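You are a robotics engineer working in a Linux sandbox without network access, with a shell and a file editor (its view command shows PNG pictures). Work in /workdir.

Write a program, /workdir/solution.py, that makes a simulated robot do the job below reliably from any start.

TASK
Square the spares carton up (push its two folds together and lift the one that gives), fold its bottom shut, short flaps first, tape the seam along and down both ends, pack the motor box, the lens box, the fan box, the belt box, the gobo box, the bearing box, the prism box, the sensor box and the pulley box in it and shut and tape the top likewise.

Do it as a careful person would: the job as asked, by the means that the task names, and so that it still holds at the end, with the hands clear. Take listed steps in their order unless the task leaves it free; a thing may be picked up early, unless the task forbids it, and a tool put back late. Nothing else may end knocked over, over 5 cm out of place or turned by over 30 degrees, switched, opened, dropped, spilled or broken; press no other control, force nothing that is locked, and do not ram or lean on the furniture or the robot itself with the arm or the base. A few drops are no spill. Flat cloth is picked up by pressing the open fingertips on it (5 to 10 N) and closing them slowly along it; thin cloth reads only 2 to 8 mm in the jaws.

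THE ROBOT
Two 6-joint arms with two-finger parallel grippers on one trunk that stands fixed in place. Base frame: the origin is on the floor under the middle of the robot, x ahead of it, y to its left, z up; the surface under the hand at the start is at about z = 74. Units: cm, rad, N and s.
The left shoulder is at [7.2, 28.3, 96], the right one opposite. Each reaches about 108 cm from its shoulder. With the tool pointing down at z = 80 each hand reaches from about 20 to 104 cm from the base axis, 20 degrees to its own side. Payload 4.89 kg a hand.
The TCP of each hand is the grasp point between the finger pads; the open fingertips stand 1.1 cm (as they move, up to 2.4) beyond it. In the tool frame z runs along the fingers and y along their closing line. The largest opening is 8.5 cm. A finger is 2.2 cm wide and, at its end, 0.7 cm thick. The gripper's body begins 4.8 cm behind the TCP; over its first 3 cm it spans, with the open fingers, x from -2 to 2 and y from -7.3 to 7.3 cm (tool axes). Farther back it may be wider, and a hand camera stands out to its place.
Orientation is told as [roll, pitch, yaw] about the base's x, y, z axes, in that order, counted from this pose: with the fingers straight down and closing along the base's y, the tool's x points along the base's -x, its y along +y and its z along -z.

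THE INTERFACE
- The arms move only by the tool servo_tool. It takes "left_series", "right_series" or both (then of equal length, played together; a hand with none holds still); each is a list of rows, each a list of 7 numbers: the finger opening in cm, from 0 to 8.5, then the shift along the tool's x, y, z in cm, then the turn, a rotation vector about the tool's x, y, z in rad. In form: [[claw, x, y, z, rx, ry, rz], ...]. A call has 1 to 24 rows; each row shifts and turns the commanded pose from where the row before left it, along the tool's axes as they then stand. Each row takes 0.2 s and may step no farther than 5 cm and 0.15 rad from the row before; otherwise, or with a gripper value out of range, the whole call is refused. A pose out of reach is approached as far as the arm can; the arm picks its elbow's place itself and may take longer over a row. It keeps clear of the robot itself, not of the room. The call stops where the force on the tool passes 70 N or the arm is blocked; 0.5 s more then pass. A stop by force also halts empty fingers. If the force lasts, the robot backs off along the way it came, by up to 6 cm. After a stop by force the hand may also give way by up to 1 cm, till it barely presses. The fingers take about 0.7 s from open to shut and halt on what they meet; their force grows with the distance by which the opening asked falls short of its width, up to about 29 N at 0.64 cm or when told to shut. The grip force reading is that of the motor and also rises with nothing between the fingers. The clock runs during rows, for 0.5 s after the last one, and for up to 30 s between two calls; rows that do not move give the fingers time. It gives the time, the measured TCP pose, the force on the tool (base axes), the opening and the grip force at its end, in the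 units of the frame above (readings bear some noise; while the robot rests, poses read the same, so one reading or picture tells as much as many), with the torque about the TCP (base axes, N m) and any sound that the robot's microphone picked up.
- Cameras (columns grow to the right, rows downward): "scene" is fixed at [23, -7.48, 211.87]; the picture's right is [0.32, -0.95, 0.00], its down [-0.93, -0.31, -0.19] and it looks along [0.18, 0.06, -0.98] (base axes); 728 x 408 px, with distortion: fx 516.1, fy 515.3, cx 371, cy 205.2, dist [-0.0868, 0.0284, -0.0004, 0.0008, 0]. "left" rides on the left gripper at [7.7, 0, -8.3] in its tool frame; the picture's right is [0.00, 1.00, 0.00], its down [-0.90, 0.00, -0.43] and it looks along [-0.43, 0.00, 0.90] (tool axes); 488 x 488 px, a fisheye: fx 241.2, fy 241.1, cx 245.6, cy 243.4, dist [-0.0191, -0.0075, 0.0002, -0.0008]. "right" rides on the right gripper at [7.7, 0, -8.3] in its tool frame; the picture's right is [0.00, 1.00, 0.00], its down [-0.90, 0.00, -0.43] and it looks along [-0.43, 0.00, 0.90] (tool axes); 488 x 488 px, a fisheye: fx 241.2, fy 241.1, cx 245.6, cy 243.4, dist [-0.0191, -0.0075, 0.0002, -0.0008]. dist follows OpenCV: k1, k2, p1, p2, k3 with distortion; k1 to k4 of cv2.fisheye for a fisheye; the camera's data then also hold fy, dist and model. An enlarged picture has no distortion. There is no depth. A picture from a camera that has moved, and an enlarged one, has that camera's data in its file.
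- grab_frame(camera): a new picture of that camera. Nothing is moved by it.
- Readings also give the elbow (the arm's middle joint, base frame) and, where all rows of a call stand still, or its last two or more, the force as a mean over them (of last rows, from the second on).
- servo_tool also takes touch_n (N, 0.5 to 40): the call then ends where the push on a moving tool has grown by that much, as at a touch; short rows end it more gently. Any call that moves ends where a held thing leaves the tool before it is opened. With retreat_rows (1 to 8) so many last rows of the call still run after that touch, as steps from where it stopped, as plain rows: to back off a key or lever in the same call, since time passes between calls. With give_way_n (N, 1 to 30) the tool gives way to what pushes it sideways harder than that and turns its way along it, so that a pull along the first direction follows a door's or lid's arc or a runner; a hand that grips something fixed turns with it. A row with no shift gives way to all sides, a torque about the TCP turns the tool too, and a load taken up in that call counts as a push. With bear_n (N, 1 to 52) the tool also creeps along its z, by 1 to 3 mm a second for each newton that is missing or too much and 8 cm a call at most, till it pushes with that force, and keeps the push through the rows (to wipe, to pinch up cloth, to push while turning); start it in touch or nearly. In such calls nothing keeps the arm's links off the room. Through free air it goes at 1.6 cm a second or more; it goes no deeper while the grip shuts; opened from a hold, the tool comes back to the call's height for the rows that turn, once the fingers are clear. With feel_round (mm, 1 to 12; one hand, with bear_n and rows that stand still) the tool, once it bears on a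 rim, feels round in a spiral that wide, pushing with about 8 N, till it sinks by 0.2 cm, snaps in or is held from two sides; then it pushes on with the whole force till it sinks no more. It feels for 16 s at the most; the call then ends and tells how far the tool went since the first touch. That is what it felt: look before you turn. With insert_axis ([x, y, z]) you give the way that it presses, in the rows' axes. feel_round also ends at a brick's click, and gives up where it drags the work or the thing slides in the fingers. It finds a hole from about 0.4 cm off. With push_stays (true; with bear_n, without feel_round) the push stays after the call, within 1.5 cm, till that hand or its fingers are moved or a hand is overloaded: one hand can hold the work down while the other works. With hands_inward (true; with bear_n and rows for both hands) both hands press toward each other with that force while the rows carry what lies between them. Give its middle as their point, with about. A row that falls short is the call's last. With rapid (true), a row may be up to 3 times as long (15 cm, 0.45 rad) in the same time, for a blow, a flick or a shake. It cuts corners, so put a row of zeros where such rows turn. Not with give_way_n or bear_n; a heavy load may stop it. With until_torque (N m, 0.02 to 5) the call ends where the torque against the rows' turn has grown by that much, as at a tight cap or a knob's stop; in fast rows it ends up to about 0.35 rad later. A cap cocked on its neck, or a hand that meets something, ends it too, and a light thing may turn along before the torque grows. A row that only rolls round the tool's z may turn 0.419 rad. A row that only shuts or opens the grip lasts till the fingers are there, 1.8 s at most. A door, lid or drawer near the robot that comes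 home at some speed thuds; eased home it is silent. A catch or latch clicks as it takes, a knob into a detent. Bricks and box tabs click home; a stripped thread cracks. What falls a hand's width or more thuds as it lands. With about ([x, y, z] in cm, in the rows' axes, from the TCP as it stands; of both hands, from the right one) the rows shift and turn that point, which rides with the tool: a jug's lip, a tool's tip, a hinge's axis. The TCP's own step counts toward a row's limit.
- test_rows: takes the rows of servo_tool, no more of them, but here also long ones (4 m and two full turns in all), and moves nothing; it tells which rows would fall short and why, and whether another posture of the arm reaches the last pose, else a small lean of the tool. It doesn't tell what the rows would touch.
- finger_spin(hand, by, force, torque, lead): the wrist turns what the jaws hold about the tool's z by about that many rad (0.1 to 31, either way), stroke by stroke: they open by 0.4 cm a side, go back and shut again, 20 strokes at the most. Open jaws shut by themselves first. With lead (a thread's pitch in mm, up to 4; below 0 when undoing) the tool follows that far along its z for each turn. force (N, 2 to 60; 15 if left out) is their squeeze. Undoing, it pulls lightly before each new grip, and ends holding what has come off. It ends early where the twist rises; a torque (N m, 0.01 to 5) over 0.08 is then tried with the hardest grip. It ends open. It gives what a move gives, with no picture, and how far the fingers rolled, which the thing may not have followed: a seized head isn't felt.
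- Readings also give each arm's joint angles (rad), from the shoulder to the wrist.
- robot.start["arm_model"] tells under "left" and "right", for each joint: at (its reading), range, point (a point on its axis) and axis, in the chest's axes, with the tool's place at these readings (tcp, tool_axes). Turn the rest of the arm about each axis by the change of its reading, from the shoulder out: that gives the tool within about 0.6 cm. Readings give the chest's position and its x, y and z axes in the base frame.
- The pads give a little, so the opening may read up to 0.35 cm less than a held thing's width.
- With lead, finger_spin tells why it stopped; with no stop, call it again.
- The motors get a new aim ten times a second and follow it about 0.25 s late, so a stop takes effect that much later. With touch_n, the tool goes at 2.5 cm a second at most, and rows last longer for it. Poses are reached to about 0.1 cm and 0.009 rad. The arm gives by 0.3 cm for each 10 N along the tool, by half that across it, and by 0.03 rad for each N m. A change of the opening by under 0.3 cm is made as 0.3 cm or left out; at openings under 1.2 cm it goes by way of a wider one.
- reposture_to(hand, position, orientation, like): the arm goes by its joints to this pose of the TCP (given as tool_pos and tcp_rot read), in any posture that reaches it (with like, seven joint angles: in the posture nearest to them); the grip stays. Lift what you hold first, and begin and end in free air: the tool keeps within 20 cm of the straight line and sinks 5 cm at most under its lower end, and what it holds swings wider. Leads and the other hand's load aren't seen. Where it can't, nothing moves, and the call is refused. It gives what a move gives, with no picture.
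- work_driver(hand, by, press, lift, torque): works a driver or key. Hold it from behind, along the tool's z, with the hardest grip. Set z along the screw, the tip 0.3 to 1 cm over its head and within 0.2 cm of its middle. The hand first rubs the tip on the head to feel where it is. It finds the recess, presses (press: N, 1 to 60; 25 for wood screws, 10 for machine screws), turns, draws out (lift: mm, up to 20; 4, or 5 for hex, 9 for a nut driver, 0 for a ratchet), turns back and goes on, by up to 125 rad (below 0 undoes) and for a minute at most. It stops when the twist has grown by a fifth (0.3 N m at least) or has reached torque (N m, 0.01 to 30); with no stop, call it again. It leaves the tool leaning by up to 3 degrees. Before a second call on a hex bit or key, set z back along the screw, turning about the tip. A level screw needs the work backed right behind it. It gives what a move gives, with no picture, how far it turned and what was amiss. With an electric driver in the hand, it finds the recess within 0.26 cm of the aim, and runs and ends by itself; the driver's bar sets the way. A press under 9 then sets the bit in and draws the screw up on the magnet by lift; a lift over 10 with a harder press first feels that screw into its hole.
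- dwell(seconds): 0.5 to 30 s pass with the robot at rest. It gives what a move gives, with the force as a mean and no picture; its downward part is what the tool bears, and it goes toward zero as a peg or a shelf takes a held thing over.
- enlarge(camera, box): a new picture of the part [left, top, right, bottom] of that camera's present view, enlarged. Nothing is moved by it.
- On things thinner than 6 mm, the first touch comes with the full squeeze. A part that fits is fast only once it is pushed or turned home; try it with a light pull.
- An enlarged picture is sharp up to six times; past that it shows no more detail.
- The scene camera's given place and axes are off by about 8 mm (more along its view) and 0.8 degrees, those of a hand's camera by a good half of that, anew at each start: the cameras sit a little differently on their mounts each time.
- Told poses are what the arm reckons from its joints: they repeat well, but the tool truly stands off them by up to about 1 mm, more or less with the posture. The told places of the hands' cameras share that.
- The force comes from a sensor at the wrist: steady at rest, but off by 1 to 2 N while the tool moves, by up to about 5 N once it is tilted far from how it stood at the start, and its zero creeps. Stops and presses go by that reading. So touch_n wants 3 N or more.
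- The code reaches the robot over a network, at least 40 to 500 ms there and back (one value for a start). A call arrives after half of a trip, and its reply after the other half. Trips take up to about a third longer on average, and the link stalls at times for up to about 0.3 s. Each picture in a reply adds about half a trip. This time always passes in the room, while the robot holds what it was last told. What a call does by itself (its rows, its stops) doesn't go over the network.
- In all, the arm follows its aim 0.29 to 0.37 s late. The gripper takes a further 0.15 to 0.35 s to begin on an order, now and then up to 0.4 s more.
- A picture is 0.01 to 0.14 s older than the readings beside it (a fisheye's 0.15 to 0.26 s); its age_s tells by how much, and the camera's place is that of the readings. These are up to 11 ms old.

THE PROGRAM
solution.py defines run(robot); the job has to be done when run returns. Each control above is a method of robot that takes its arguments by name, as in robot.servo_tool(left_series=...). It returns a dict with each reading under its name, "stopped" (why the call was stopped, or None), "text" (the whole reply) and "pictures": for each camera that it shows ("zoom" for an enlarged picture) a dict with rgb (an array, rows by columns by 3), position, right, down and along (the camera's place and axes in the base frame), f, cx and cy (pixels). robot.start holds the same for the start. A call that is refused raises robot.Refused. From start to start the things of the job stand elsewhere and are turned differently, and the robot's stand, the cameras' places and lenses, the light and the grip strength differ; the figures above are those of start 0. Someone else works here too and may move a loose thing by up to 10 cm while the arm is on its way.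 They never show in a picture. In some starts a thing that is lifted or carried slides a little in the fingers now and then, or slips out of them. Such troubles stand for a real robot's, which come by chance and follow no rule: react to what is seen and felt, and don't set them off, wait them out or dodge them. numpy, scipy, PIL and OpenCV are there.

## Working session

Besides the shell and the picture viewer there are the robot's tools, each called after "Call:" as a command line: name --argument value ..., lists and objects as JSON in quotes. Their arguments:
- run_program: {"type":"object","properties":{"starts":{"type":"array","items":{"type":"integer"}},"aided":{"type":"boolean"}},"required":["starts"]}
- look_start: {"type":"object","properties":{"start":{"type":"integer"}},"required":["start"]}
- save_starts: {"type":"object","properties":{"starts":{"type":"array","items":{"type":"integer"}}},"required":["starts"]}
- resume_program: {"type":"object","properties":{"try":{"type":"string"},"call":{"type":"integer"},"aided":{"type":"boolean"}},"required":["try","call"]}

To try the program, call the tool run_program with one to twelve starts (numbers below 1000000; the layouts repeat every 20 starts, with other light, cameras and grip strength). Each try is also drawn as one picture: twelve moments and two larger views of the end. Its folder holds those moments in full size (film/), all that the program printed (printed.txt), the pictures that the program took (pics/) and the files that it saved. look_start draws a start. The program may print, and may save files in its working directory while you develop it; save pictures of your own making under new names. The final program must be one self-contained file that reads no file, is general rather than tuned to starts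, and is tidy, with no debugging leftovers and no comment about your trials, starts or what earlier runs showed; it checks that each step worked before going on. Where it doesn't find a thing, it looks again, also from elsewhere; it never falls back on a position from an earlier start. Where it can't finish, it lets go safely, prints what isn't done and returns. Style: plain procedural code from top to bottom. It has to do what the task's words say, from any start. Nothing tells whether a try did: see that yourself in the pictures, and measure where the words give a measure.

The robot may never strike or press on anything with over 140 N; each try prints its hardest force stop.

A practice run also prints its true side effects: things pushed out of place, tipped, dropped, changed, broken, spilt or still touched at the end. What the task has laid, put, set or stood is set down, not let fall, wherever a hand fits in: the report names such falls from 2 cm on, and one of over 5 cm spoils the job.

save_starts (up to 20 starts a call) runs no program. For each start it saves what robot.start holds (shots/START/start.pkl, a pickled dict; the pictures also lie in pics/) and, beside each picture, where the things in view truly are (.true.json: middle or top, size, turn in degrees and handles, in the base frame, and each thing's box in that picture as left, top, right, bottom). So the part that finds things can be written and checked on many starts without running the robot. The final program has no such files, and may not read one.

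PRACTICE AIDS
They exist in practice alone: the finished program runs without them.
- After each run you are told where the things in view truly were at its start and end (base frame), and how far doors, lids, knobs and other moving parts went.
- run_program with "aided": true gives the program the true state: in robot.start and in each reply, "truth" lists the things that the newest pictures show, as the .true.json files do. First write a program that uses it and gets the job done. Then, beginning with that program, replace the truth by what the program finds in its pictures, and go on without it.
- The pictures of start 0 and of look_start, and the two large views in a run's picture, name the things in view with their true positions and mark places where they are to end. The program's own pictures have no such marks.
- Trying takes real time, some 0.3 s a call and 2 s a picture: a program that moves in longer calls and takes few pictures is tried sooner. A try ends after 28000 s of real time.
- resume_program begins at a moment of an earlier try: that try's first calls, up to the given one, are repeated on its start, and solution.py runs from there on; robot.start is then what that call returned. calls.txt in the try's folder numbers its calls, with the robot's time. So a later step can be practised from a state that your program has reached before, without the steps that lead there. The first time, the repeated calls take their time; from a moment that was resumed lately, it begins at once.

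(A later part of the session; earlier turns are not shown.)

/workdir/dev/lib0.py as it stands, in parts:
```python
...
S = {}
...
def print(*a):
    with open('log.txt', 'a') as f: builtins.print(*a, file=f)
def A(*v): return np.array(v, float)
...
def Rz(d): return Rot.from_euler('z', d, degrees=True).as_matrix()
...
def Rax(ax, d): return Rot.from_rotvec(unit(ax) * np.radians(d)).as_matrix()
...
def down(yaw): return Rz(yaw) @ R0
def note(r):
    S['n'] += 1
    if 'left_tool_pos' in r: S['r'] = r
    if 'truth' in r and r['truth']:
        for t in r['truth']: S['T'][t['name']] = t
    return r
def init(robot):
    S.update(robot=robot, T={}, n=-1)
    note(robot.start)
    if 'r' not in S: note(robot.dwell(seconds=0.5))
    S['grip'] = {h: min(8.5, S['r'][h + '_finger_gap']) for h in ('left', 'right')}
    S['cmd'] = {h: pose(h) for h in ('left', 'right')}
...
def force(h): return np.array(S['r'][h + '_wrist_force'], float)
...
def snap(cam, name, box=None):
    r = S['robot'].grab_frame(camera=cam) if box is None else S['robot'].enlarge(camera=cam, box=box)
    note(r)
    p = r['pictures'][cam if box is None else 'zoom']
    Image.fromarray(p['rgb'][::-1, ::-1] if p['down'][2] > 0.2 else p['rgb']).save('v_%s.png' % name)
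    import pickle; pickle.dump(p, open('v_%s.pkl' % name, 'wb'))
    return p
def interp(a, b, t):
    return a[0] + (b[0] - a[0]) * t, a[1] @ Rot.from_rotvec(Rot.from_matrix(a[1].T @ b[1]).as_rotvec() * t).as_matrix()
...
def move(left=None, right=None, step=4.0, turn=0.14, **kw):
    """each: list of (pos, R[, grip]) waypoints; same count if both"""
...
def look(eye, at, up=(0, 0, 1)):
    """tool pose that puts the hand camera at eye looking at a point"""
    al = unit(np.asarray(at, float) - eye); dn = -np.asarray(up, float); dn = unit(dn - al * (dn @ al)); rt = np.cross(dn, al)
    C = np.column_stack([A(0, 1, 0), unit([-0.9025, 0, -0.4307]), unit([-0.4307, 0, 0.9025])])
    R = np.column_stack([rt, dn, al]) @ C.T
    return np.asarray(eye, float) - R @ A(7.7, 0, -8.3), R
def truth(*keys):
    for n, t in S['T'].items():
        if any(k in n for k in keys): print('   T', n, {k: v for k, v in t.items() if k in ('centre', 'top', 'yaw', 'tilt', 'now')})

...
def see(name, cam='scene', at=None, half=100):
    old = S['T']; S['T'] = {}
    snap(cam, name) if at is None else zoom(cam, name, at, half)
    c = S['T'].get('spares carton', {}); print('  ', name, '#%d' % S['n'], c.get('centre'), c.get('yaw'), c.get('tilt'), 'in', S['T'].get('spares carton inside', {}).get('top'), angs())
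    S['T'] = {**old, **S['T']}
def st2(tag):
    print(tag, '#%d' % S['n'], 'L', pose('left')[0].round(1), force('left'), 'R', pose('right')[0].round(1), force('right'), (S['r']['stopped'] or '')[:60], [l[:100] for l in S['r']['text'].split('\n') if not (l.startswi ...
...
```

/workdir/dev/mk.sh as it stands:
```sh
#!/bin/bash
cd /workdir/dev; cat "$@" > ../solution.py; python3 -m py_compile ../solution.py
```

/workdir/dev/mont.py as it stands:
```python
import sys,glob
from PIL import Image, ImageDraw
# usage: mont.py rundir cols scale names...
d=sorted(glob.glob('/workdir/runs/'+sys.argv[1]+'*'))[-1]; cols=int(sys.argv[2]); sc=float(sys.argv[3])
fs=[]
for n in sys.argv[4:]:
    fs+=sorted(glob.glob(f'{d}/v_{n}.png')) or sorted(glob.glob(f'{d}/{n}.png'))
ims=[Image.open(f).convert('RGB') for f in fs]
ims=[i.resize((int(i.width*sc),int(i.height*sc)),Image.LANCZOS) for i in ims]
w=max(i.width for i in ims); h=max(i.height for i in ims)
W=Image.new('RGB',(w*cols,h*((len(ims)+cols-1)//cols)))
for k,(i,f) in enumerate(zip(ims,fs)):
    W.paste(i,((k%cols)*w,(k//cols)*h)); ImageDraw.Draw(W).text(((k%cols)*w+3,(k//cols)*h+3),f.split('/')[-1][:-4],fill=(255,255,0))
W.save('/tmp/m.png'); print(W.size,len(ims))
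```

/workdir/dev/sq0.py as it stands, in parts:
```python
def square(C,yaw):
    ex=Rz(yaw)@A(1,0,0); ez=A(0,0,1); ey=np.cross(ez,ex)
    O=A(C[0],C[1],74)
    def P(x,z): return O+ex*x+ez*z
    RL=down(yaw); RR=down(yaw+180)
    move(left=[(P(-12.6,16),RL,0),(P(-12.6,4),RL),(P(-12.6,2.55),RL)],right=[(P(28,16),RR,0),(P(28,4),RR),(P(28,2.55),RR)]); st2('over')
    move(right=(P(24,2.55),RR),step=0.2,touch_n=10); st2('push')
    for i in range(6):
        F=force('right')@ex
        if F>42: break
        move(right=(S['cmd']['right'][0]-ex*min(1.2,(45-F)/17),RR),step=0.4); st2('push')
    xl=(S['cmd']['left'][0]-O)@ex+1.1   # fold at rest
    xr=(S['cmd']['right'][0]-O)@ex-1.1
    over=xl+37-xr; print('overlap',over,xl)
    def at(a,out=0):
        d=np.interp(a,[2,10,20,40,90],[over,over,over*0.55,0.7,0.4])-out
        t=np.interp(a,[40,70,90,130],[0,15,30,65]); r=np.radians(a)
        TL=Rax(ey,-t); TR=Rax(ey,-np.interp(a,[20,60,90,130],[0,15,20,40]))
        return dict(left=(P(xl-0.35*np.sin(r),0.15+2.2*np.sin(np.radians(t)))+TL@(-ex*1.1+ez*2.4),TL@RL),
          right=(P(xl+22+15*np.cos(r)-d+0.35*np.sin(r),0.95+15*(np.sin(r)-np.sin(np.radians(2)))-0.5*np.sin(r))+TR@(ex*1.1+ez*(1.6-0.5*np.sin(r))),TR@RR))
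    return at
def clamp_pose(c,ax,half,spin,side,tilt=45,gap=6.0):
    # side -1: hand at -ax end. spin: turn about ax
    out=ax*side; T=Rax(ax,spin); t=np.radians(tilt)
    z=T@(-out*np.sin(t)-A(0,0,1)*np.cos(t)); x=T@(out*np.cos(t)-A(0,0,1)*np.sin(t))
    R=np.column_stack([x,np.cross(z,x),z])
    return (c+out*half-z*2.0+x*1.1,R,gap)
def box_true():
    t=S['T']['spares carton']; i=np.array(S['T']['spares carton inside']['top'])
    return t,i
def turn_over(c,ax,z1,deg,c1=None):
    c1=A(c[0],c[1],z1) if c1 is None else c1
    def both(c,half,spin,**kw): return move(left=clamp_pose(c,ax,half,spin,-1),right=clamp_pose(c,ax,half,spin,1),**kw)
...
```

Call:
run_program --starts '[0]' --aided true

```text
start 0: the program ran to its end; ended at 68 s after 47 calls; force stops 0; side effects: sp carton right is still touched; picture: runs/011_start0/film.png
truly, at the start (base frame, cm): spares carton middle [46.0, -9.5, 74.2], turned -90.0 degrees; motor box middle [63.1, 11.8, 75.8], turned 100.0 degrees; spares carton inside top [41.8, -9.5, 81.8], turned -90.0 degrees; lens box middle [52.2, 30.8, 75.6], turned 163.0 degrees; fan box middle [35.6, 8.6, 75.2], turned 57.0 degrees; belt box middle [70.4, 11.7, 75.1], turned 138.0 degrees; gobo box middle [49.8, 12.4, 75.0], turned -85.0 degrees; bearing box middle [64.1, -5.2, 75.4], turned -148.0 degrees; prism box middle [38.6, 20.4, 75.5], turned 104.0 degrees; sensor box middle [62.1, 26.1, 75.0], turned 176.0 degrees; pulley box middle [48.8, 21.8, 75.3], turned -110.0 degrees; spares carton back top flap middle [54.6, -24.5, 75.1], turned to 0.0 degrees (shut 90.0, open 0.0); carton leaflet middle [88.9, -15.0, 87.3], turned -90.0 degrees; spares carton front top flap middle [54.6, -9.5, 74.2],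 turned to 0.0 degrees (shut 90.0, open 0.0); spares carton left top flap middle [54.2, -6.0, 74.8], turned to 0.0 degrees (shut 90.0, open 0.0); spares carton back wall middle [46.0, -24.5, 75.1], turned to 178.0 degrees (shut 90.0, open 0.0)
truly, at the end (base frame, cm): spares carton middle [46.0, -9.8, 74.2], turned -90.0 degrees; motor box middle [63.1, 11.8, 75.8], turned 100.0 degrees; lens box middle [52.2, 30.8, 75.6], turned 163.0 degrees; fan box middle [35.6, 8.6, 75.2], turned 57.0 degrees; belt box middle [70.4, 11.7, 75.1], turned 138.0 degrees; gobo box middle [49.8, 12.4, 75.0], turned -85.0 degrees; bearing box middle [64.1, -5.2, 75.4], turned -148.0 degrees; prism box middle [38.6, 20.4, 75.5], turned 104.0 degrees; sensor box middle [62.1, 26.1, 75.0], turned 176.0 degrees; pulley box middle [48.8, 21.8, 75.3], turned -110.0 degrees; spares carton left wall middle [46.0, -0.4, 81.7], turned to 75.5 degrees (shut 90.0, open 0.0); spares carton right wall middle [46.0, -22.8, 81.6], turned to 75.5 degrees (shut 90.0, open 0.0); spares carton left top flap middle [54.2, -0.4, 81.7], turned to 0.0 degrees (shut 90.0, open 0.0); spares carton left bottom flap middle [37.7, -0.5, 81.7], turned to 0.0 degrees (shut 90.0, open 0.0); spares carton right top flap middle [54.2, -22.8, 81.6], turned to -0.0 degrees (shut 90.0, open 0.0); spares carton right bottom flap middle [37.7, -22.8, 81.6], turned to -0.0 degrees (shut 90.0, open 0.0)
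truly, parts that move: spares carton back top flap turns from 90 (shut) to 0 (open) degrees: 0 at the start, 0 to 0 on the way, 0 at the end; spares carton front top flap turns from 90 (shut) to 0 (open) degrees: 0 at the start, 0 to 0 on the way, 0 at the end; spares carton left top flap turns from 90 (shut) to 0 (open) degrees: 0 at the start, 0 to 0 on the way, 0 at the end; spares carton back wall turns from 90 (shut) to 0 (open) degrees: 178 at the start, 54.8 to 178 on the way, 104.5 at the end; spares carton left wall turns from 90 (shut) to 0 (open) degrees: 2 at the start, 2 to 125.2 on the way, 75.5 at the end; spares carton left bottom flap turns from 90 (shut) to 0 (open) degrees: 0 at the start, 0 to 0 on the way, 0 at the end; spares carton back bottom flap turns from 90 (shut) to 0 (open) degrees: 0 at the start, 0 to 0 on the way, 0 at the end; spares carton right bottom flap turns from 90 (shut) to 0 (open) degrees: -0 at the start, -0 to -0 on the way, -0 at the end
```

```bash
cd /workdir/dev; tail -n +9 ../runs/011*/log.txt | cut -c1-120
```

```text
arc15 #8 L [46.   4.4 76.4] [ 0.4 34.2  4.2] R [ 46.1 -34.3  79.8] [  0.2 -27.8   3.4]  
arc20 #9 L [46.   4.1 76.4] [ 0.1 25.4  2.4] R [ 46.  -34.4  80.9] [  0.5 -19.7   3.3]  
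arc30 #10 L [46.   4.  76.4] [ 0.5 19.1  2. ] R [ 46.  -33.5  83.2] [ -0.1 -14.2   3.8]  
arc40 #11 L [46.   3.9 76.4] [ 1.  15.   1.3] R [ 46.1 -32.3  85.2] [ -0.7 -10.6   5. ]  
   c40 #12 [46.0, -8.3, 74.2] -90.0 0 in [41.8, -8.3, 81.9] bw=143.1 lbf=0.0 ltf=0.0 lw=36.9 rbf=-0.0
arc50 #13 L [46.   4.1 76.5] [-0.3 11.8  0.1] R [ 46.  -30.5  87.2] [  0.  -10.1   6.5]  
arc60 #14 L [45.9  4.1 76.6] [ 1.1  6.  -0.3] R [ 46.  -28.2  88.4] [ 0.6 -4.9  3. ]  
   c60 #15 [46.0, -8.5, 74.4] -90.0 1 in [41.7, -8.7, 82.1] bw=119.3 lbf=0.0 ltf=0.0 lw=60.7 rbf=-0.0
arc70 #16 L [45.9  4.2 76.7] [ 0.1  2.5 -0.5] R [ 46.  -25.8  89.4] [ 0.5 -3.1  1.1]  
arc80 #17 L [46.   4.5 76.7] [ 1.1  2.6 -0.4] R [ 46.  -23.3  90.1] [ 0.4 -2.7  0.7]  
   c80 #18 [46.0, -8.5, 74.7] -90.0 2 in [41.8, -8.9, 82.3] bw=97.6 lbf=0.0 ltf=0.0 lw=82.4 rtf=-0.0
arc90 #19 L [46.   4.6 76.7] [0.6 2.1 1. ] R [ 46.  -20.8  90.4] [ 0.  -2.9  1.1]  
   c90 #20 [46.0, -8.5, 74.8] -90.0 3 in [41.8, -8.9, 82.4] bw=87.6 lbf=0.0 ltf=0.0 lw=92.4 rtf=-0.0
back85 #21 L [46.   4.6 76.7] [0.2 1.9 0.8] R [ 46.  -22.1  90.3] [ 0.3 -1.2  0.4]  
   b85 #22 [46.0, -8.5, 74.7] -90.0 2 in [41.8, -8.9, 82.4] bw=92.8 lbf=0.0 ltf=0.0 lw=87.2 rtf=-0.0
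back80 #23 L [46.   4.4 76.7] [0.4 2.2 0. ] R [ 46.  -23.4  90.1] [ 0.8 -1.4  0.4]  
   b80 #24 [46.0, -8.6, 74.6] -90.0 2 in [41.8, -8.8, 82.3] bw=97.9 lbf=0.0 ltf=0.0 lw=82.1 rtf=-0.0
back70 #25 L [46.   4.1 76.7] [1.9 2.1 1.6] R [ 46.  -25.8  89.5] [ 0.2 -0.5  0.5]  
   b70 #26 [46.0, -8.8, 74.2] -90.0 0 in [41.8, -8.8, 81.8] bw=108.8 lbf=0.0 ltf=0.0 lw=71.2 rbf=-0.0
back60 #27 L [46.   3.9 76.6] [0.3 0.6 0.2] R [ 46.  -28.1  88.4] [ 0.6 -0.7  0.2]  
   b60 #28 [46.0, -8.8, 74.2] -90.0 0 in [41.8, -8.8, 81.8] bw=118.3 lbf=0.0 ltf=0.0 lw=61.7 rbf=-0.0
arc70 #29 L [46.   4.1 76.6] [0.3 2.3 0.5] R [ 45.9 -25.8  89.4] [ 0.8 -2.3  0.8]  
arc80 #30 L [46.   4.4 76.7] [0.6 1.2 1.5] R [ 46.  -23.4  90.1] [ 0.5 -1.9  0.7]  
arc90 #31 L [46.   4.7 76.7] [0.9 1.2 1.7] R [ 46.  -20.8  90.4] [ 0.3 -2.7  1.3]  
arc100 #32 L [46.   4.9 76.6] [0.9 2.8 2.2] R [ 46.  -18.   90.3] [ 0.6 -2.8  0.6]  
arc110 #33 L [45.9  5.  76.5] [0.6 3.2 2.8] R [ 46.  -15.4  89.7] [ 0.3 -2.3  0.8]  
arc120 #34 L [46.   5.1 76.4] [-2.   6.1  8. ] R [ 45.9 -12.8  88.7] [ 0.2 -2.8  0.9]  
   o120 #35 [46.0, -9.7, 74.5] -90.0 1 in [41.8, -9.8, 82.1] bw=54.8 lbf=0.0 ltf=0.0 lw=125.2 rw=125.2
back110 #36 L [46.   5.  76.5] [1.1 2.2 3.2] R [ 46.  -15.4  89.6] [ 0.5 -1.2  0.8]  
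   e110 #37 [46.0, -9.8, 74.2] -90.0 0 in [41.7, -9.8, 81.8] bw=65.8 lbf=0.0 ltf=0.0 lw=114.2 rw=114.2
back100 #38 L [46.   4.9 76.7] [1.8 1.6 2.7] R [ 46.  -18.1  90.2] [ 0.6 -1.   0.8]  
   e100 #39 [46.0, -9.8, 74.2] -90.0 0 in [41.7, -9.8, 81.8] lbf=0.0 ltf=0.0 lw=104.2 rbf=-0.0 rtf=-0.0
back90 #40 L [46.   4.7 76.8] [1.3 0.7 2.1] R [ 45.9 -20.8  90.4] [ 0.2 -0.8  0.8]  
   e90 #41 [46.0, -9.8, 74.2] -90.0 0 in [41.7, -9.8, 81.8] bw=85.6 lbf=0.0 ltf=0.0 lw=94.4 rtf=-0.0
back80 #42 L [46.   4.4 76.8] [0.4 1.1 1.4] R [ 46.  -23.3  90.1] [-0.1 -1.   0.2]  
   e80 #43 [46.0, -9.8, 74.2] -90.0 0 in [41.7, -9.8, 81.8] bw=95.1 lbf=0.0 ltf=0.0 lw=84.9 rtf=-0.0
back70 #44 L [46.   4.1 76.8] [1.  0.6 1.4] R [ 46.  -25.8  89.4] [ 0.4 -0.1  0.7]  
   e70 #45 [46.0, -9.8, 74.2] -90.0 0 in [41.7, -9.8, 81.8] bw=104.5 lbf=0.0 ltf=0.0 lw=75.5 rbf=-0.0
   late #47 [46.0, -9.8, 74.2] -90.0 0 in [41.7, -9.8, 81.8] bw=104.5 lbf=0.0 ltf=0.0 lw=75.5 rbf=-0.0
```

```bash
cd /workdir/dev; cat > e4.py <<'E'
def run(robot):
    init(robot)
    pr,RR=S['cmd']['right']; pl,RL=S['cmd']['left']
    for i in range(4):
        pr=pr+A(0,-2,-0.6-0.3*i); move(right=(pr,RR),step=0.5); st2('rel'); see('r%d'%i)
    move(right=(pr+A(0,-5,3),RR),left=(pl+A(0,4,8),RL),step=1); see('free')
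    note(robot.dwell(seconds=20)); see('late')
    truth('flap','wall')
    for n,t in S['T'].items():
        if 'now' in t: print(n,t['pivot'],t.get('handles'),t['axis'])
    move(left=[(A(40,8,100),down(0)),look(A(24,0,100),A(44,-12,80),up=(0,0,-1))]); snap('left','view')
E
./mk.sh lib0.py sq0.py e4.py
```

```text
(no output)
```

Call:
resume_program --try "011_start0" --call 47 --aided true

```text
start 0: the program ran to its end; ended at 104 s after 14 calls; force stops 0; side effects: none; picture: runs/012_start0/film.png
truly, at the start (base frame, cm): spares carton middle [46.0, -9.5, 74.2], turned -90.0 degrees; motor box middle [63.1, 11.8, 75.8], turned 100.0 degrees; spares carton inside top [41.8, -9.5, 81.8], turned -90.0 degrees; lens box middle [52.2, 30.8, 75.6], turned 163.0 degrees; fan box middle [35.6, 8.6, 75.2], turned 57.0 degrees; belt box middle [70.4, 11.7, 75.1], turned 138.0 degrees; gobo box middle [49.8, 12.4, 75.0], turned -85.0 degrees; bearing box middle [64.1, -5.2, 75.4], turned -148.0 degrees; prism box middle [38.6, 20.4, 75.5], turned 104.0 degrees; sensor box middle [62.1, 26.1, 75.0], turned 176.0 degrees; pulley box middle [48.8, 21.8, 75.3], turned -110.0 degrees; spares carton back top flap middle [54.6, -24.5, 75.1], turned to 0.0 degrees (shut 90.0, open 0.0); carton leaflet middle [88.9, -15.0, 87.3], turned -90.0 degrees; spares carton front top flap middle [54.6, -9.5, 74.2], turned to 0.0 degrees (shut 90.0, open 0.0); spares carton left top flap middle [54.2, -6.0, 74.8], turned to 0.0 degrees (shut 90.0, open 0.0); spares carton back wall middle [46.0, -24.5, 75.1], turned to 178.0 degrees (shut 90.0, open 0.0)
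truly, at the end (base frame, cm): spares carton middle [46.0, -9.8, 74.2], turned -90.0 degrees; motor box middle [63.1, 11.8, 75.8], turned 100.0 degrees; lens box middle [52.2, 30.8, 75.6], turned 163.0 degrees; fan box middle [35.6, 8.6, 75.2], turned 57.0 degrees; belt box middle [70.4, 11.7, 75.1], turned 138.0 degrees; gobo box middle [49.8, 12.4, 75.0], turned -85.0 degrees; bearing box middle [64.1, -5.2, 75.4], turned -148.0 degrees; prism box middle [38.6, 20.4, 75.5], turned 104.0 degrees; sensor box middle [62.1, 26.1, 75.0], turned 176.0 degrees; pulley box middle [48.8, 21.8, 75.3], turned -110.0 degrees; spares carton back bottom flap middle [37.3, -15.7, 88.3], turned to 0.0 degrees (shut 90.0, open 0.0); red tape gun middle [49.9, -46.8, 76.9], turned 5.0 degrees; spares carton left bottom flap middle [37.7, -1.5, 81.3], turned to 0.0 degrees (shut 90.0, open 0.0); spares carton right wall middle [46.0, -23.9, 81.2], turned to 66.7 degrees (shut 90.0, open 0.0); spares carton back wall middle [46.0, -15.7, 88.3], turned to 113.3 degrees (shut 90.0, open 0.0); spares carton right top flap middle [54.2, -23.9, 81.2], turned to -0.0 degrees (shut 90.0, open 0.0)
truly, parts that move: spares carton back top flap turns from 90 (shut) to 0 (open) degrees: 0 at the start, 0 to 0 on the way, 0 at the end; spares carton front top flap turns from 90 (shut) to 0 (open) degrees: 0 at the start, 0 to 0 on the way, 0 at the end; spares carton left top flap turns from 90 (shut) to 0 (open) degrees: 0 at the start, 0 to 0 on the way, 0 at the end; spares carton back wall turns from 90 (shut) to 0 (open) degrees: 178 at the start, 54.8 to 178 on the way, 113.3 at the end; spares carton left wall turns from 90 (shut) to 0 (open) degrees: 2 at the start, 2 to 125.2 on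 the way, 66.7 at the end; spares carton left bottom flap turns from 90 (shut) to 0 (open) degrees: 0 at the start, 0 to 0 on the way, 0 at the end; spares carton back bottom flap turns from 90 (shut) to 0 (open) degrees: 0 at the start, 0 to 0 on the way, 0 at the end; spares carton right bottom flap turns from 90 (shut) to 0 (open) degrees: -0 at the start, -0 to -0 on the way, -0 at the end
```

```bash
cd /workdir/dev; cat ../runs/012*/log.txt | grep -v '   T' | cut -c1-120; python3 mont.py 012 2 1 late view
```

```text
rel #1 L [46.   4.1 76.7] [0.8 0.7 1.5] R [ 46.  -27.8  88.8] [ 0.6 -0.3  0.9]  
   r0 #2 [46.0, -9.8, 74.2] -90.0 0 in [41.7, -9.8, 81.8] bw=112.6 lbf=0.0 ltf=0.0 lw=67.4 rbf=-0.0
rel #3 L [46.   4.1 76.7] [1.2 0.7 1.5] R [ 46.  -29.8  88. ] [0.8 0.2 0.5]  
   r1 #4 [46.0, -9.8, 74.2] -90.0 0 in [41.7, -9.8, 81.8] bw=113.3 lbf=0.0 ltf=0.0 lw=66.7 rbf=-0.0
rel #5 L [46.   4.1 76.7] [0.8 0.8 1.2] R [ 46.  -31.8  86.7] [ 0.9 -0.2  0.7]  
   r2 #6 [46.0, -9.8, 74.2] -90.0 0 in [41.7, -9.8, 81.8] bw=113.3 lbf=0.0 ltf=0.0 lw=66.7 rbf=-0.0
rel #7 L [46.   4.1 76.7] [1.  0.7 1.3] R [ 45.9 -33.8  85.3] [0.5 0.1 0.9]  
   r3 #8 [46.0, -9.8, 74.2] -90.0 0 in [41.7, -9.8, 81.8] lbf=0.0 ltf=0.0 lw=66.7 rbf=-0.0 rtf=-0.0
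   free #10 [46.0, -9.8, 74.2] -90.0 0 in [41.7, -9.8, 81.8] lbf=0.0 ltf=0.0 lw=66.7 rtf=-0.0
   late #12 [46.0, -9.8, 74.2] -90.0 0 in [41.7, -9.8, 81.8] lbf=0.0 ltf=0.0 lw=66.7 rtf=-0.0
spares carton left wall [46.0, -4.7, 88.2] None [-1.0, 0.0, 0.0]
spares carton left top flap [50.4, -1.5, 81.3] [[57.2, -1.5, 81.3]] [0.0, 0.4, -0.92]
spares carton left bottom flap [41.5, -1.5, 81.3] [[34.7, -2.5, 83.5]] [0.0, -0.4, 0.92]
spares carton right bottom flap [41.5, -23.9, 81.2] [[34.7, -22.9, 79.0]] [0.0, 0.4, -0.92]
spares carton back wall [46.0, -26.7, 88.1] None [-1.0, 0.0, 0.0]
spares carton right top flap [50.4, -23.9, 81.2] [[57.2, -23.9, 81.2]] [0.0, -0.4, 0.92]
(1456, 488) 2
```

View /tmp/m.png

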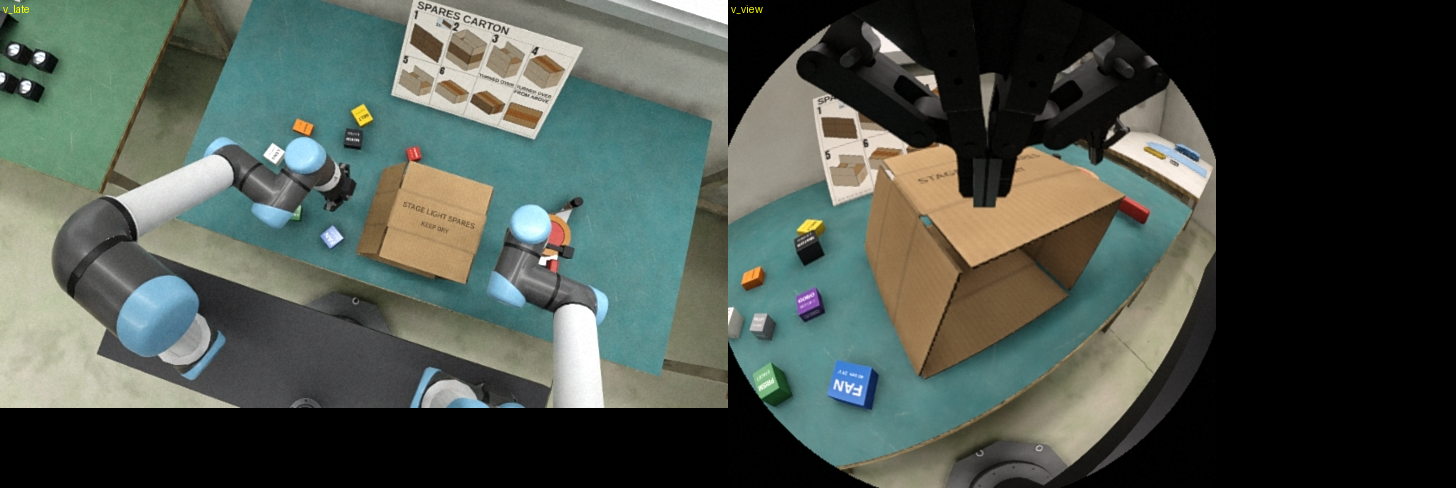

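```bash
cd /workdir/dev
cat > e4.py <<'E'
def run(robot):
    init(robot)
    see('a')
    t=S['T']['spares carton']; ex=Rz(t['yaw'])@A(1,0,0); ez=A(0,0,1); ey=np.cross(ez,ex)
    H=np.array(t['centre'])+ex*11+ez*0.17
    pl,RL=S['cmd']['left']; pr,RR=S['cmd']['right']
    R90=down(t['yaw']+180)
    def at(a):
        r=np.radians(a); TR=Rax(ey,-np.interp(a,[20,60,90,110],[0,15,20,20]))
        d=ex*np.cos(r)+ez*np.sin(r); n=ex*np.sin(r)-ez*np.cos(r)
        # tip's inner edge on the wall's outer face
        TR=Rax(ey,np.interp(a,[90,160],[20,0]))
        return (H+d*13.5+n*0.35+TR@(ex*1.1+ez*2.4),TR@R90)
    move(right=[(pr+ex*2.5,RR),(pr+ex*7-ez*1.0,RR),(pr+ex*13-ez*2.0,RR),(pr+ex*16-ez*1,RR)],step=0.7); see('rest0')
    move(right=at(55))
    move(left=(pl+A(0,0.3,0),RL))
    move(right=[at(a) for a in range(60,111,10)],step=0.8); st2('110'); see('c110')
    move(left=[(pl+A(0,5,3),RL),(pl+A(0,15,12),RL)])
    cur=110
    for top in (135,145,155,165):
        move(right=[at(a) for a in range(cur+5,top+1,5)],step=0.8); st2('top'); see('t%d'%top)
        move(right=[at(a) for a in range(top-5,64,-5)],step=0.8); st2('rel'); see('r%d'%top)
        cur=65
        t=S['T']['spares carton']; H=np.array(t['centre'])+ex*11+ez*0.17
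E
./mk.sh lib0.py sq0.py e4.py
```

```text
(no output)
```

Call:
resume_program --try "011_start0" --call 32 --aided true

```text
start 0: the program ran to its end; ended at 124 s after 32 calls; force stops 0; side effects: none; picture: runs/013_start0/film.png
truly, at the start (base frame, cm): spares carton middle [46.0, -9.5, 74.2], turned -90.0 degrees; motor box middle [63.1, 11.8, 75.8], turned 100.0 degrees; spares carton inside top [41.8, -9.5, 81.8], turned -90.0 degrees; lens box middle [52.2, 30.8, 75.6], turned 163.0 degrees; fan box middle [35.6, 8.6, 75.2], turned 57.0 degrees; belt box middle [70.4, 11.7, 75.1], turned 138.0 degrees; gobo box middle [49.8, 12.4, 75.0], turned -85.0 degrees; bearing box middle [64.1, -5.2, 75.4], turned -148.0 degrees; prism box middle [38.6, 20.4, 75.5], turned 104.0 degrees; sensor box middle [62.1, 26.1, 75.0], turned 176.0 degrees; pulley box middle [48.8, 21.8, 75.3], turned -110.0 degrees; spares carton back top flap middle [54.6, -24.5, 75.1], turned to 0.0 degrees (shut 90.0, open 0.0); carton leaflet middle [88.9, -15.0, 87.3], turned -90.0 degrees; spares carton front top flap middle [54.6, -9.5, 74.2], turned to 0.0 degrees (shut 90.0, open 0.0); spares carton left top flap middle [54.2, -6.0, 74.8], turned to 0.0 degrees (shut 90.0, open 0.0); spares carton back wall middle [46.0, -24.5, 75.1], turned to 178.0 degrees (shut 90.0, open 0.0)
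truly, at the end (base frame, cm): spares carton middle [46.0, -9.0, 74.2], turned -90.0 degrees; motor box middle [63.1, 11.8, 75.8], turned 100.0 degrees; spares carton inside top [41.8, -9.0, 81.8], turned -90.0 degrees; lens box middle [52.2, 30.8, 75.6], turned 163.0 degrees; fan box middle [35.6, 8.6, 75.2], turned 57.0 degrees; belt box middle [70.4, 11.7, 75.1], turned 138.0 degrees; gobo box middle [49.8, 12.4, 75.0], turned -85.0 degrees; bearing box middle [64.1, -5.2, 75.4], turned -148.0 degrees; prism box middle [38.6, 20.4, 75.5], turned 104.0 degrees; sensor box middle [62.1, 26.1, 75.0], turned 176.0 degrees; pulley box middle [48.8, 21.8, 75.3], turned -110.0 degrees; spares carton back wall middle [46.0, -23.1, 79.7], turned to 159.8 degrees (shut 90.0, open 0.0); spares carton right wall middle [46.0, -27.2, 76.8], turned to 20.2 degrees (shut 90.0, open 0.0); spares carton back bottom flap middle [37.3, -23.1, 79.7], turned to 0.0 degrees (shut 90.0, open 0.0); spares carton back top flap middle [54.6, -23.1, 79.7], turned to 0.0 degrees (shut 90.0, open 0.0); spares carton right bottom flap middle [37.7, -27.1, 76.8], turned to -0.0 degrees (shut 90.0, open 0.0)
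truly, parts that move: spares carton back top flap turns from 90 (shut) to 0 (open) degrees: 0 at the start, 0 to 0 on the way, 0 at the end; spares carton front top flap turns from 90 (shut) to 0 (open) degrees: 0 at the start, 0 to 0 on the way, 0 at the end; spares carton left top flap turns from 90 (shut) to 0 (open) degrees: 0 at the start, 0 to 0 on the way, 0 at the end; spares carton back wall turns from 90 (shut) to 0 (open) degrees: 178 at the start, 78.3 to 178 on the way, 159.8 at the end; spares carton left wall turns from 90 (shut) to 0 (open) degrees: 2 at the start, 2 to 101.8 on the way, 20.2 at the end; spares carton left bottom flap turns from 90 (shut) to 0 (open) degrees: 0 at the start, 0 to 0 on the way, 0 at the end; spares carton back bottom flap turns from 90 (shut) to 0 (open) degrees: 0 at the start, 0 to 0 on the way, 0 at the end; spares carton right top flap turns from 90 (shut) to 0 (open) degrees: -0 at the start, -0 to -0 on the way, -0 at the end
```

```bash
cd /workdir/dev; cat ../runs/013*/log.txt | grep -v '   T' | cut -c1-130
```

```text
   a #1 [46.0, -9.1, 74.3] -90.0 0 in [41.8, -9.0, 81.9] lbf=0.0 ltf=0.0 lw=101.8 rbf=-0.0 rtf=-0.0
   rest0 #4 [46.0, -9.1, 74.2] -90.0 0 in [41.8, -9.1, 81.8] bw=136.1 lbf=0.0 ltf=0.0 lw=43.9 rbf=-0.0
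110 #7 L [46.   5.1 76.7] [1.2 1.1 2.5] R [ 46.  -17.4  89.3] [ 0.2 -0.2 -0.9]  
   c110 #8 [46.0, -9.0, 74.2] -90.0 0 in [41.8, -9.0, 81.8] bbf=0.0 btf=0.0 bw=139.5 lbf=0.0 lw=40.5
top #10 L [46.  19.8 88.6] [0.7 1.2 1.7] R [ 46.  -12.2  86.4] [ 0.2 -0.5  0.1]  
   t135 #11 [46.0, -9.0, 74.2] -90.0 0 in [41.8, -9.0, 81.8] bbf=0.0 btf=0.0 bw=142.3 lbf=0.0 lw=37.7
rel #13 L [46.  19.8 88.6] [0.5 1.3 1.5] R [ 46.  -27.9  88.3] [ 0.2  0.6 -0.2]  
   r135 #14 [46.0, -9.0, 74.2] -90.0 0 in [41.8, -9.0, 81.8] bbf=0.0 btf=0.0 bw=142.3 rbf=-0.0
top #16 L [46.  19.8 88.6] [0.7 1.  1.7] R [ 46.  -10.4  84.7] [ 0.6 -0.6  0. ]  
   t145 #17 [46.0, -9.0, 74.2] -90.0 0 in [41.8, -9.0, 81.8] bw=150.2 fbf=0.1 lbf=0.0 ltf=0.0 lw=29.8
rel #19 L [46.  19.8 88.6] [0.5 1.3 1.5] R [ 46.  -27.9  88.2] [0.4 0.2 0.1]  
   r145 #20 [46.0, -9.0, 74.2] -90.0 0 in [41.8, -9.0, 81.8] bbf=0.0 btf=0.0 bw=150.2 ftf=0.0
top #22 L [46.  19.8 88.6] [0.7 1.1 1.6] R [46.  -9.  82.7] [ 0.5 -0.6  0.5]  
   t155 #23 [46.0, -9.0, 74.2] -90.0 0 in [41.8, -9.0, 81.8] fbf=0.1 ftf=0.0 lbf=0.0 ltf=0.0 lw=24.6
rel #25 L [46.  19.8 88.6] [0.6 1.2 1.7] R [ 46.  -27.9  88.2] [ 0.7  0.6 -0.5]  
   r155 #26 [46.0, -9.0, 74.2] -90.0 0 in [41.8, -9.0, 81.8] bbf=0.0 btf=0.0 bw=155.4 ftf=0.0
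top #28 L [46.  19.8 88.6] [0.5 1.  1.7] R [45.9 -8.1 80.5] [ 0.2 -0.2  0.6]  
   t165 #29 [46.0, -9.0, 74.2] -90.0 0 in [41.8, -9.0, 81.8] fbf=0.1 ftf=0.0 lbf=0.0 ltf=0.0 lw=16.8
rel #31 L [46.  19.8 88.6] [0.4 1.2 1.7] R [ 45.9 -27.8  88.1] [ 0.2  0.4 -0.4]  
   r165 #32 [46.0, -9.0, 74.2] -90.0 0 in [41.8, -9.0, 81.8] bbf=0.0 btf=0.0 bw=159.8 fbf=0.1
```

```bash
cd /workdir/dev; python3 - <<'E'
s=open('e4.py').read()
i=s.index("    move(right=[(pr+ex*2.5"); j=s.index("    move(left=[(pl+A(0,5,3)")
s=s[:i]+"    move(right=[at(105),at(110)],step=0.5,turn=0.06); st2('110'); see('c110')\n"+s[j:]
s=s.replace("TR=Rax(ey,np.interp(a,[90,160],[20,0]))","TR=Rax(ey,np.interp(a,[70,105,160],[25,0,0]))").replace("(135,145,155,165)","(135,145,150,160)").replace("H+d*13.5","H+d*13.8").replace("range(top-5,64,-5)","range(top-5,top-66,-5)").replace("cur=65","cur=top-65")
open('e4.py','w').write(s)
E
./mk.sh lib0.py sq0.py e4.py
```

```text
(no output)
```

Call:
resume_program --try "011_start0" --call 32 --aided true

```text
start 0: the program ran to its end; ended at 98 s after 26 calls; force stops 3, the hardest at 95 N; side effects: sp carton right is still touched; picture: runs/014_start0/film.png
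truly, at the start (base frame, cm): spares carton middle [46.0, -9.5, 74.2], turned -90.0 degrees; motor box middle [63.1, 11.8, 75.8], turned 100.0 degrees; spares carton inside top [41.8, -9.5, 81.8], turned -90.0 degrees; lens box middle [52.2, 30.8, 75.6], turned 163.0 degrees; fan box middle [35.6, 8.6, 75.2], turned 57.0 degrees; belt box middle [70.4, 11.7, 75.1], turned 138.0 degrees; gobo box middle [49.8, 12.4, 75.0], turned -85.0 degrees; bearing box middle [64.1, -5.2, 75.4], turned -148.0 degrees; prism box middle [38.6, 20.4, 75.5], turned 104.0 degrees; sensor box middle [62.1, 26.1, 75.0], turned 176.0 degrees; pulley box middle [48.8, 21.8, 75.3], turned -110.0 degrees; spares carton back top flap middle [54.6, -24.5, 75.1], turned to 0.0 degrees (shut 90.0, open 0.0); carton leaflet middle [88.9, -15.0, 87.3], turned -90.0 degrees; spares carton front top flap middle [54.6, -9.5, 74.2], turned to 0.0 degrees (shut 90.0, open 0.0); spares carton left top flap middle [54.2, -6.0, 74.8], turned to 0.0 degrees (shut 90.0, open 0.0); spares carton back wall middle [46.0, -24.5, 75.1], turned to 178.0 degrees (shut 90.0, open 0.0)
truly, at the end (base frame, cm): spares carton middle [47.2, -0.2, 74.2], turned -85.0 degrees; motor box middle [63.1, 11.8, 75.8], turned 100.0 degrees; spares carton inside top [43.0, -0.6, 81.8], turned -85.0 degrees; fan box middle [34.8, 14.7, 75.2], turned 80.0 degrees; belt box middle [70.4, 11.7, 75.1], turned 138.0 degrees; gobo box middle [49.9, 15.2, 75.0], turned -86.0 degrees; bearing box middle [64.1, -5.2, 75.4], turned -148.0 degrees; sensor box middle [62.1, 26.1, 75.0], turned 176.0 degrees; spares carton right wall middle [47.7, -6.0, 79.8], turned to 135.0 degrees (shut 90.0, open 0.0); spares carton left wall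 middle [45.7, 16.2, 79.5], turned to 135.0 degrees (shut 90.0, open 0.0); spares carton back wall middle [46.2, 10.4, 85.1], turned to 45.0 degrees (shut 90.0, open 0.0); spares carton right bottom flap middle [39.5, -6.7, 79.8], turned to -0.0 degrees (shut 90.0, open 0.0); spares carton right top flap middle [55.9, -5.2, 79.8], turned to -0.0 degrees (shut 90.0, open 0.0); spares carton left top flap middle [53.9, 16.9, 79.5], turned to 0.4 degrees (shut 90.0, open 0.0); spares carton back top flap middle [54.8, 11.2, 85.1], turned to 0.0 degrees (shut 90.0, open 0.0); spares carton left bottom flap middle [37.5, 15.3, 79.7], turned to 2.7 degrees (shut 90.0, open 0.0)
truly, parts that move: spares carton back top flap turns from 90 (shut) to 0 (open) degrees: 0 at the start, 0 to 0 on the way, 0 at the end; spares carton front top flap turns from 90 (shut) to 0 (open) degrees: 0 at the start, 0 to 0 on the way, 0 at the end; spares carton left top flap turns from 90 (shut) to 0 (open) degrees: 0 at the start, 0 to 0.4 on the way, 0.4 at the end; spares carton back wall turns from 90 (shut) to 0 (open) degrees: 178 at the start, 45 to 178 on the way, 45 at the end; spares carton left wall turns from 90 (shut) to 0 (open) degrees: 101.7 at the start, 66.2 to 135.1 on the way, 135 at the end; spares carton right wall turns from 90 (shut) to 0 (open) degrees: 101.7 at the start, 66.2 to 135.1 on the way, 135 at the end; spares carton left bottom flap turns from 90 (shut) to 0 (open) degrees: 0 at the start, 0 to 3.2 on the way, 2.7 at the end; spares carton right top flap turns from 90 (shut) to 0 (open) degrees: -0 at the start, -0 to -0 on the way, -0 at the end
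```

```bash
cd /workdir/dev; cat ../runs/014*/log.txt | grep -v '   T' | cut -c1-130
```

```text
   a #1 [46.0, -9.1, 74.3] -90.0 0 in None bw=78.2 lbf=0.0 ltf=0.0 lw=101.8 rbf=-0.0 rtf=-0.0 rw=101.8
110 #2 L [46.   5.1 76.8] [ 1.1 13.3  2.2] R [ 46.  -17.1  89.9] [  0.1 -12.3   0.2]  
   c110 #3 [46.0, -9.1, 74.5] -90.0 1 in None bw=71.6 lbf=0.0 ltf=0.0 lw=108.4 rbf=-0.0 rtf=-0.0 rw=108.4
top #5 L [46.  19.8 88.6] [0.8 1.3 2.4] R [ 46.  -11.7  86.9] [ 1.  -1.7  2. ]  
   t135 #6 [46.0, -6.0, 74.2] -90.0 0 in None bw=55.6 lbf=3.2 ltf=0.0 lw=124.4 rbf=-0.0 rtf=-0.0 rw=124.4
rel #8 L [46.  19.8 88.6] [0.9 1.5 2.5] R [ 46.  -27.1  88.9] [ 0.4  0.4 -0.9]  
   r135 #9 [46.0, -5.6, 74.2] -90.0 0 in None bbf=0.0 btf=0.0 bw=113.8 lw=66.2 rbf=-0.0 rtf=-0.0 rw=66.2
top #11 L [46.  19.8 88.6] [1.1 1.5 2.7] R [46.1 -7.  86.2] [ -2.9 -20.5  30.9]  
   t145 #12 [46.2, -4.0, 74.2] -88.0 0 in [42.0, -4.1, 81.8] bw=45.0 ltf=0.0 lw=135.1 rbf=-0.0 rtf=-0.0 rw=135.1
rel #14 L [46.  19.8 88.6] [1.3 1.5 2.9] R [ 46.  -21.   89.8] [ 0.2  0.5 -0.2]  
   r145 #15 [46.2, -3.9, 74.2] -88.0 0 in None bw=95.6 lbf=1.3 ltf=0.0 lw=84.4 rbf=-0.0 rtf=-0.0 rw=84.4
top #17 L [46.  19.9 88.6] [1.5 1.8 2.4] R [46.6 -4.9 86.5] [-0.3 -1.2  2.9] stopped in row 6 (right hand): the force on the tool 
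   t150 #18 [46.7, -2.1, 74.2] -86.0 0 in [42.5, -2.4, 81.8] bw=45.0 lbf=1.2 ltf=0.0 lw=135.0 rbf=-0.0 rtf=-0.0 rw=135.0
rel #20 L [46.  19.8 88.6] [1.4 1.9 2.4] R [ 46.2 -18.1  90.1] [0.4 0.7 0. ]  ['stops so far: 1, the hardest at 73 N']
   r150 #21 [46.7, -2.1, 74.2] -86.0 0 in None bw=89.3 lbf=1.3 ltf=0.0 lw=90.7 rbf=-0.0 rtf=-0.0 rw=90.7
top #23 L [46.  19.8 88.6] [0.1 1.9 2.5] R [46.9 -3.4 86.5] [ 0.4 -0.9  1.9] stopped in row 6 (right hand): the force on the tool 
   t160 #24 [47.2, -0.5, 74.2] -85.0 0 in [43.0, -0.9, 81.8] btf=0.0 bw=45.0 ltf=0.4 lw=135.0 rbf=-0.0 rtf=-0.0 rw=135.0
rel #25 L [46.  19.9 88.7] [1.2 1.2 2.2] R [47.  -3.2 86.4] [ 0.6 -1.3  2.9] stopped in row 5 (right hand): the force on the tool 
   r160 #26 [47.2, -0.2, 74.2] -85.0 0 in [43.0, -0.6, 81.8] btf=0.0 bw=45.0 lbf=2.7 ltf=0.4 lw=135.0 rbf=-0.0 rtf=-0.0 rw=135.0
```

```bash
cd /workdir/dev
python3 - <<'E'
s=open('sq0.py').read()
j=s.index('def clamp_pose')
s='''def square(C,yaw):
    ex=Rz(yaw)@A(1,0,0); ez=A(0,0,1); ey=np.cross(ez,ex)
    O=A(C[0],C[1],74)
    def P(x,z): return O+ex*x+ez*z
    RL=down(yaw); RR=Rax(ey,10)@down(yaw+90)
    def V(x,z):   # inner edge of the outer fingertip
        return (P(x,z)+RR@A(0,4.25,-1.1),RR)
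    move(left=[(P(-12.6,16),RL,0),(P(-12.6,4),RL),(P(-12.6,2.55),RL)],right=[V(27,14)+(8.5,),V(27,2),V(27,0.3)]); st2('over')
    move(right=V(23,0.3),step=0.2,touch_n=10); st2('push')
    for i in range(6):
        F=force('right')@ex
        if F>42: break
        move(right=(S['cmd']['right'][0]-ex*min(1.2,(45-F)/17),RR),step=0.4); st2('push')
    xl=(S['cmd']['left'][0]-O)@ex+1.1   # fold at rest
    xr=(S['cmd']['right'][0]-V(0,0.3)[0])@ex
    over=xl+37-xr; print('overlap',over,xl)
    def at(a):
        d=np.interp(a,[2,10,20,40,90,110],[over,over,over*0.55,0.8,0.4,0.3])
        t=np.interp(a,[40,70,90,110],[0,15,30,48]); r=np.radians(a); TL=Rax(ey,-t)
        top=0.35+15*np.sin(r)+0.35
        z=min(0.3+15*(np.sin(r)-np.sin(np.radians(2))),top-1.48+np.interp(a,[90,105,115],[0.5,0.3,0]))
        xw=22+(z-0.35)/np.tan(r)+0.35/np.sin(r)
        x=np.interp(a,[40,80],[22+15*np.cos(r)+0.35*np.sin(r),xw])
        return dict(left=(P(xl-0.35*np.sin(r),0.15+2.2*np.sin(np.radians(t)))+TL@(-ex*1.1+ez*2.4),TL@RL),right=V(xl+x-d,z))
    def both(angles): move(left=[at(a)['left'] for a in angles],right=[at(a)['right'] for a in angles],step=0.6,turn=0.06); st2('arc%d'%angles[-1]); see('c%d'%angles[-1])
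    both([5,10]); both([15,20,30,40]); both([50,60,70]); both([80,90]); both([100,105,110])
    pl,R=S['cmd']['left']
    move(left=[(pl-ex*3+ez*1,R),(pl-ex*12+ez*8,R)]); see('leftoff')
    move(right=[at(a)['right'] for a in (115,120,125,130,134)],step=0.6); st2('134'); see('c134')
    move(right=[at(a)['right'] for a in range(130,64,-5)],step=0.8); st2('back'); 
    move(right=(S['cmd']['right'][0]+ez*6+ex*2,RR)); see('free')
'''+s[j:]
open('sq0.py','w').write(s)
E
cat > e3.py <<'E'
def run(robot):
    init(robot)
    t=S['T']['spares carton']
    square(np.array(t['centre']),t['yaw'])
    t=S['T']['spares carton']; ex=Rz(t['yaw'])@A(1,0,0); a=np.radians(180-S['T']['spares carton back wall']['now'] if 'spares carton left wall' not in S['T'] else S['T']['spares carton left wall']['now'])
    c=np.array(t['centre'])+A(0,0,0.17+7.5*np.sin(a))+ex*7.5*np.cos(a)
    move(right=(S['cmd']['right'][0]+ex*12,down(45)))
    turn_over(c,ex,74+12.35,-90)
    truth('carton')
E
./mk.sh lib0.py sq0.py e3.py
```

```text
(no output)
```

Call:
run_program --starts '[0]' --aided true

```text
start 0: the program ran to its end; ended at 64 s after 38 calls; force stops 0; side effects: none; picture: runs/015_start0/film.png
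truly, at the start (base frame, cm): spares carton middle [46.0, -9.5, 74.2], turned -90.0 degrees; motor box middle [63.1, 11.8, 75.8], turned 100.0 degrees; spares carton inside top [41.8, -9.5, 81.8], turned -90.0 degrees; lens box middle [52.2, 30.8, 75.6], turned 163.0 degrees; fan box middle [35.6, 8.6, 75.2], turned 57.0 degrees; belt box middle [70.4, 11.7, 75.1], turned 138.0 degrees; gobo box middle [49.8, 12.4, 75.0], turned -85.0 degrees; bearing box middle [64.1, -5.2, 75.4], turned -148.0 degrees; prism box middle [38.6, 20.4, 75.5], turned 104.0 degrees; sensor box middle [62.1, 26.1, 75.0], turned 176.0 degrees; pulley box middle [48.8, 21.8, 75.3], turned -110.0 degrees; spares carton back top flap middle [54.6, -24.5, 75.1], turned to 0.0 degrees (shut 90.0, open 0.0); carton leaflet middle [88.9, -15.0, 87.3], turned -90.0 degrees; spares carton front top flap middle [54.6, -9.5, 74.2], turned to 0.0 degrees (shut 90.0, open 0.0); spares carton left top flap middle [54.2, -6.0, 74.8], turned to 0.0 degrees (shut 90.0, open 0.0); spares carton back wall middle [46.0, -24.5, 75.1], turned to 178.0 degrees (shut 90.0, open 0.0)
truly, at the end (base frame, cm): spares carton middle [39.9, -3.4, 86.4], turned -89.0 degrees; motor box middle [63.1, 11.8, 75.8], turned 100.0 degrees; spares carton inside top [47.6, -3.3, 90.6], turned -89.0 degrees; lens box middle [52.2, 30.8, 75.6], turned 163.0 degrees; fan box middle [35.5, 10.9, 75.2], turned 71.0 degrees; belt box middle [70.4, 11.7, 75.1], turned 138.0 degrees; gobo box middle [49.8, 12.4, 75.0], turned -85.0 degrees; bearing box middle [64.1, -5.2, 75.4], turned -148.0 degrees; prism box middle [38.6, 20.4, 75.5], turned 104.0 degrees; sensor box middle [62.1, 26.1, 75.0], turned 176.0 degrees; pulley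 box middle [48.8, 21.8, 75.3], turned -110.0 degrees; spares carton right bottom flap middle [47.7, -14.6, 94.6], turned to -0.0 degrees (shut 90.0, open 0.0); spares carton left bottom flap middle [47.4, 7.7, 94.6], turned to 1.3 degrees (shut 90.0, open 0.0); spares carton right wall middle [47.8, -14.6, 86.4], turned to 89.3 degrees (shut 90.0, open 0.0); spares carton left wall middle [47.4, 7.8, 86.4], turned to 89.3 degrees (shut 90.0, open 0.0); spares carton right top flap middle [47.7, -14.6, 78.2], turned to -0.0 degrees (shut 90.0, open 0.0)
truly, parts that move: spares carton back top flap turns from 90 (shut) to 0 (open) degrees: 0 at the start, 0 to 0 on the way, 0 at the end; spares carton front top flap turns from 90 (shut) to 0 (open) degrees: 0 at the start, 0 to 0 on the way, 0 at the end; spares carton left top flap turns from 90 (shut) to 0 (open) degrees: 0 at the start, 0 to 0 on the way, 0 at the end; spares carton back wall turns from 90 (shut) to 0 (open) degrees: 178 at the start, 47.6 to 178 on the way, 108 at the end; spares carton left wall turns from 90 (shut) to 0 (open) degrees: 2 at the start, 2 to 132.4 on the way, 89.3 at the end; spares carton back bottom flap turns from 90 (shut) to 0 (open) degrees: 0 at the start, 0 to 0 on the way, 0 at the end; spares carton left bottom flap turns from 90 (shut) to 0 (open) degrees: 0 at the start, 0 to 1.3 on the way, 1.3 at the end; spares carton right bottom flap turns from 90 (shut) to 0 (open) degrees: -0 at the start, -0 to -0 on the way, -0 at the end
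```

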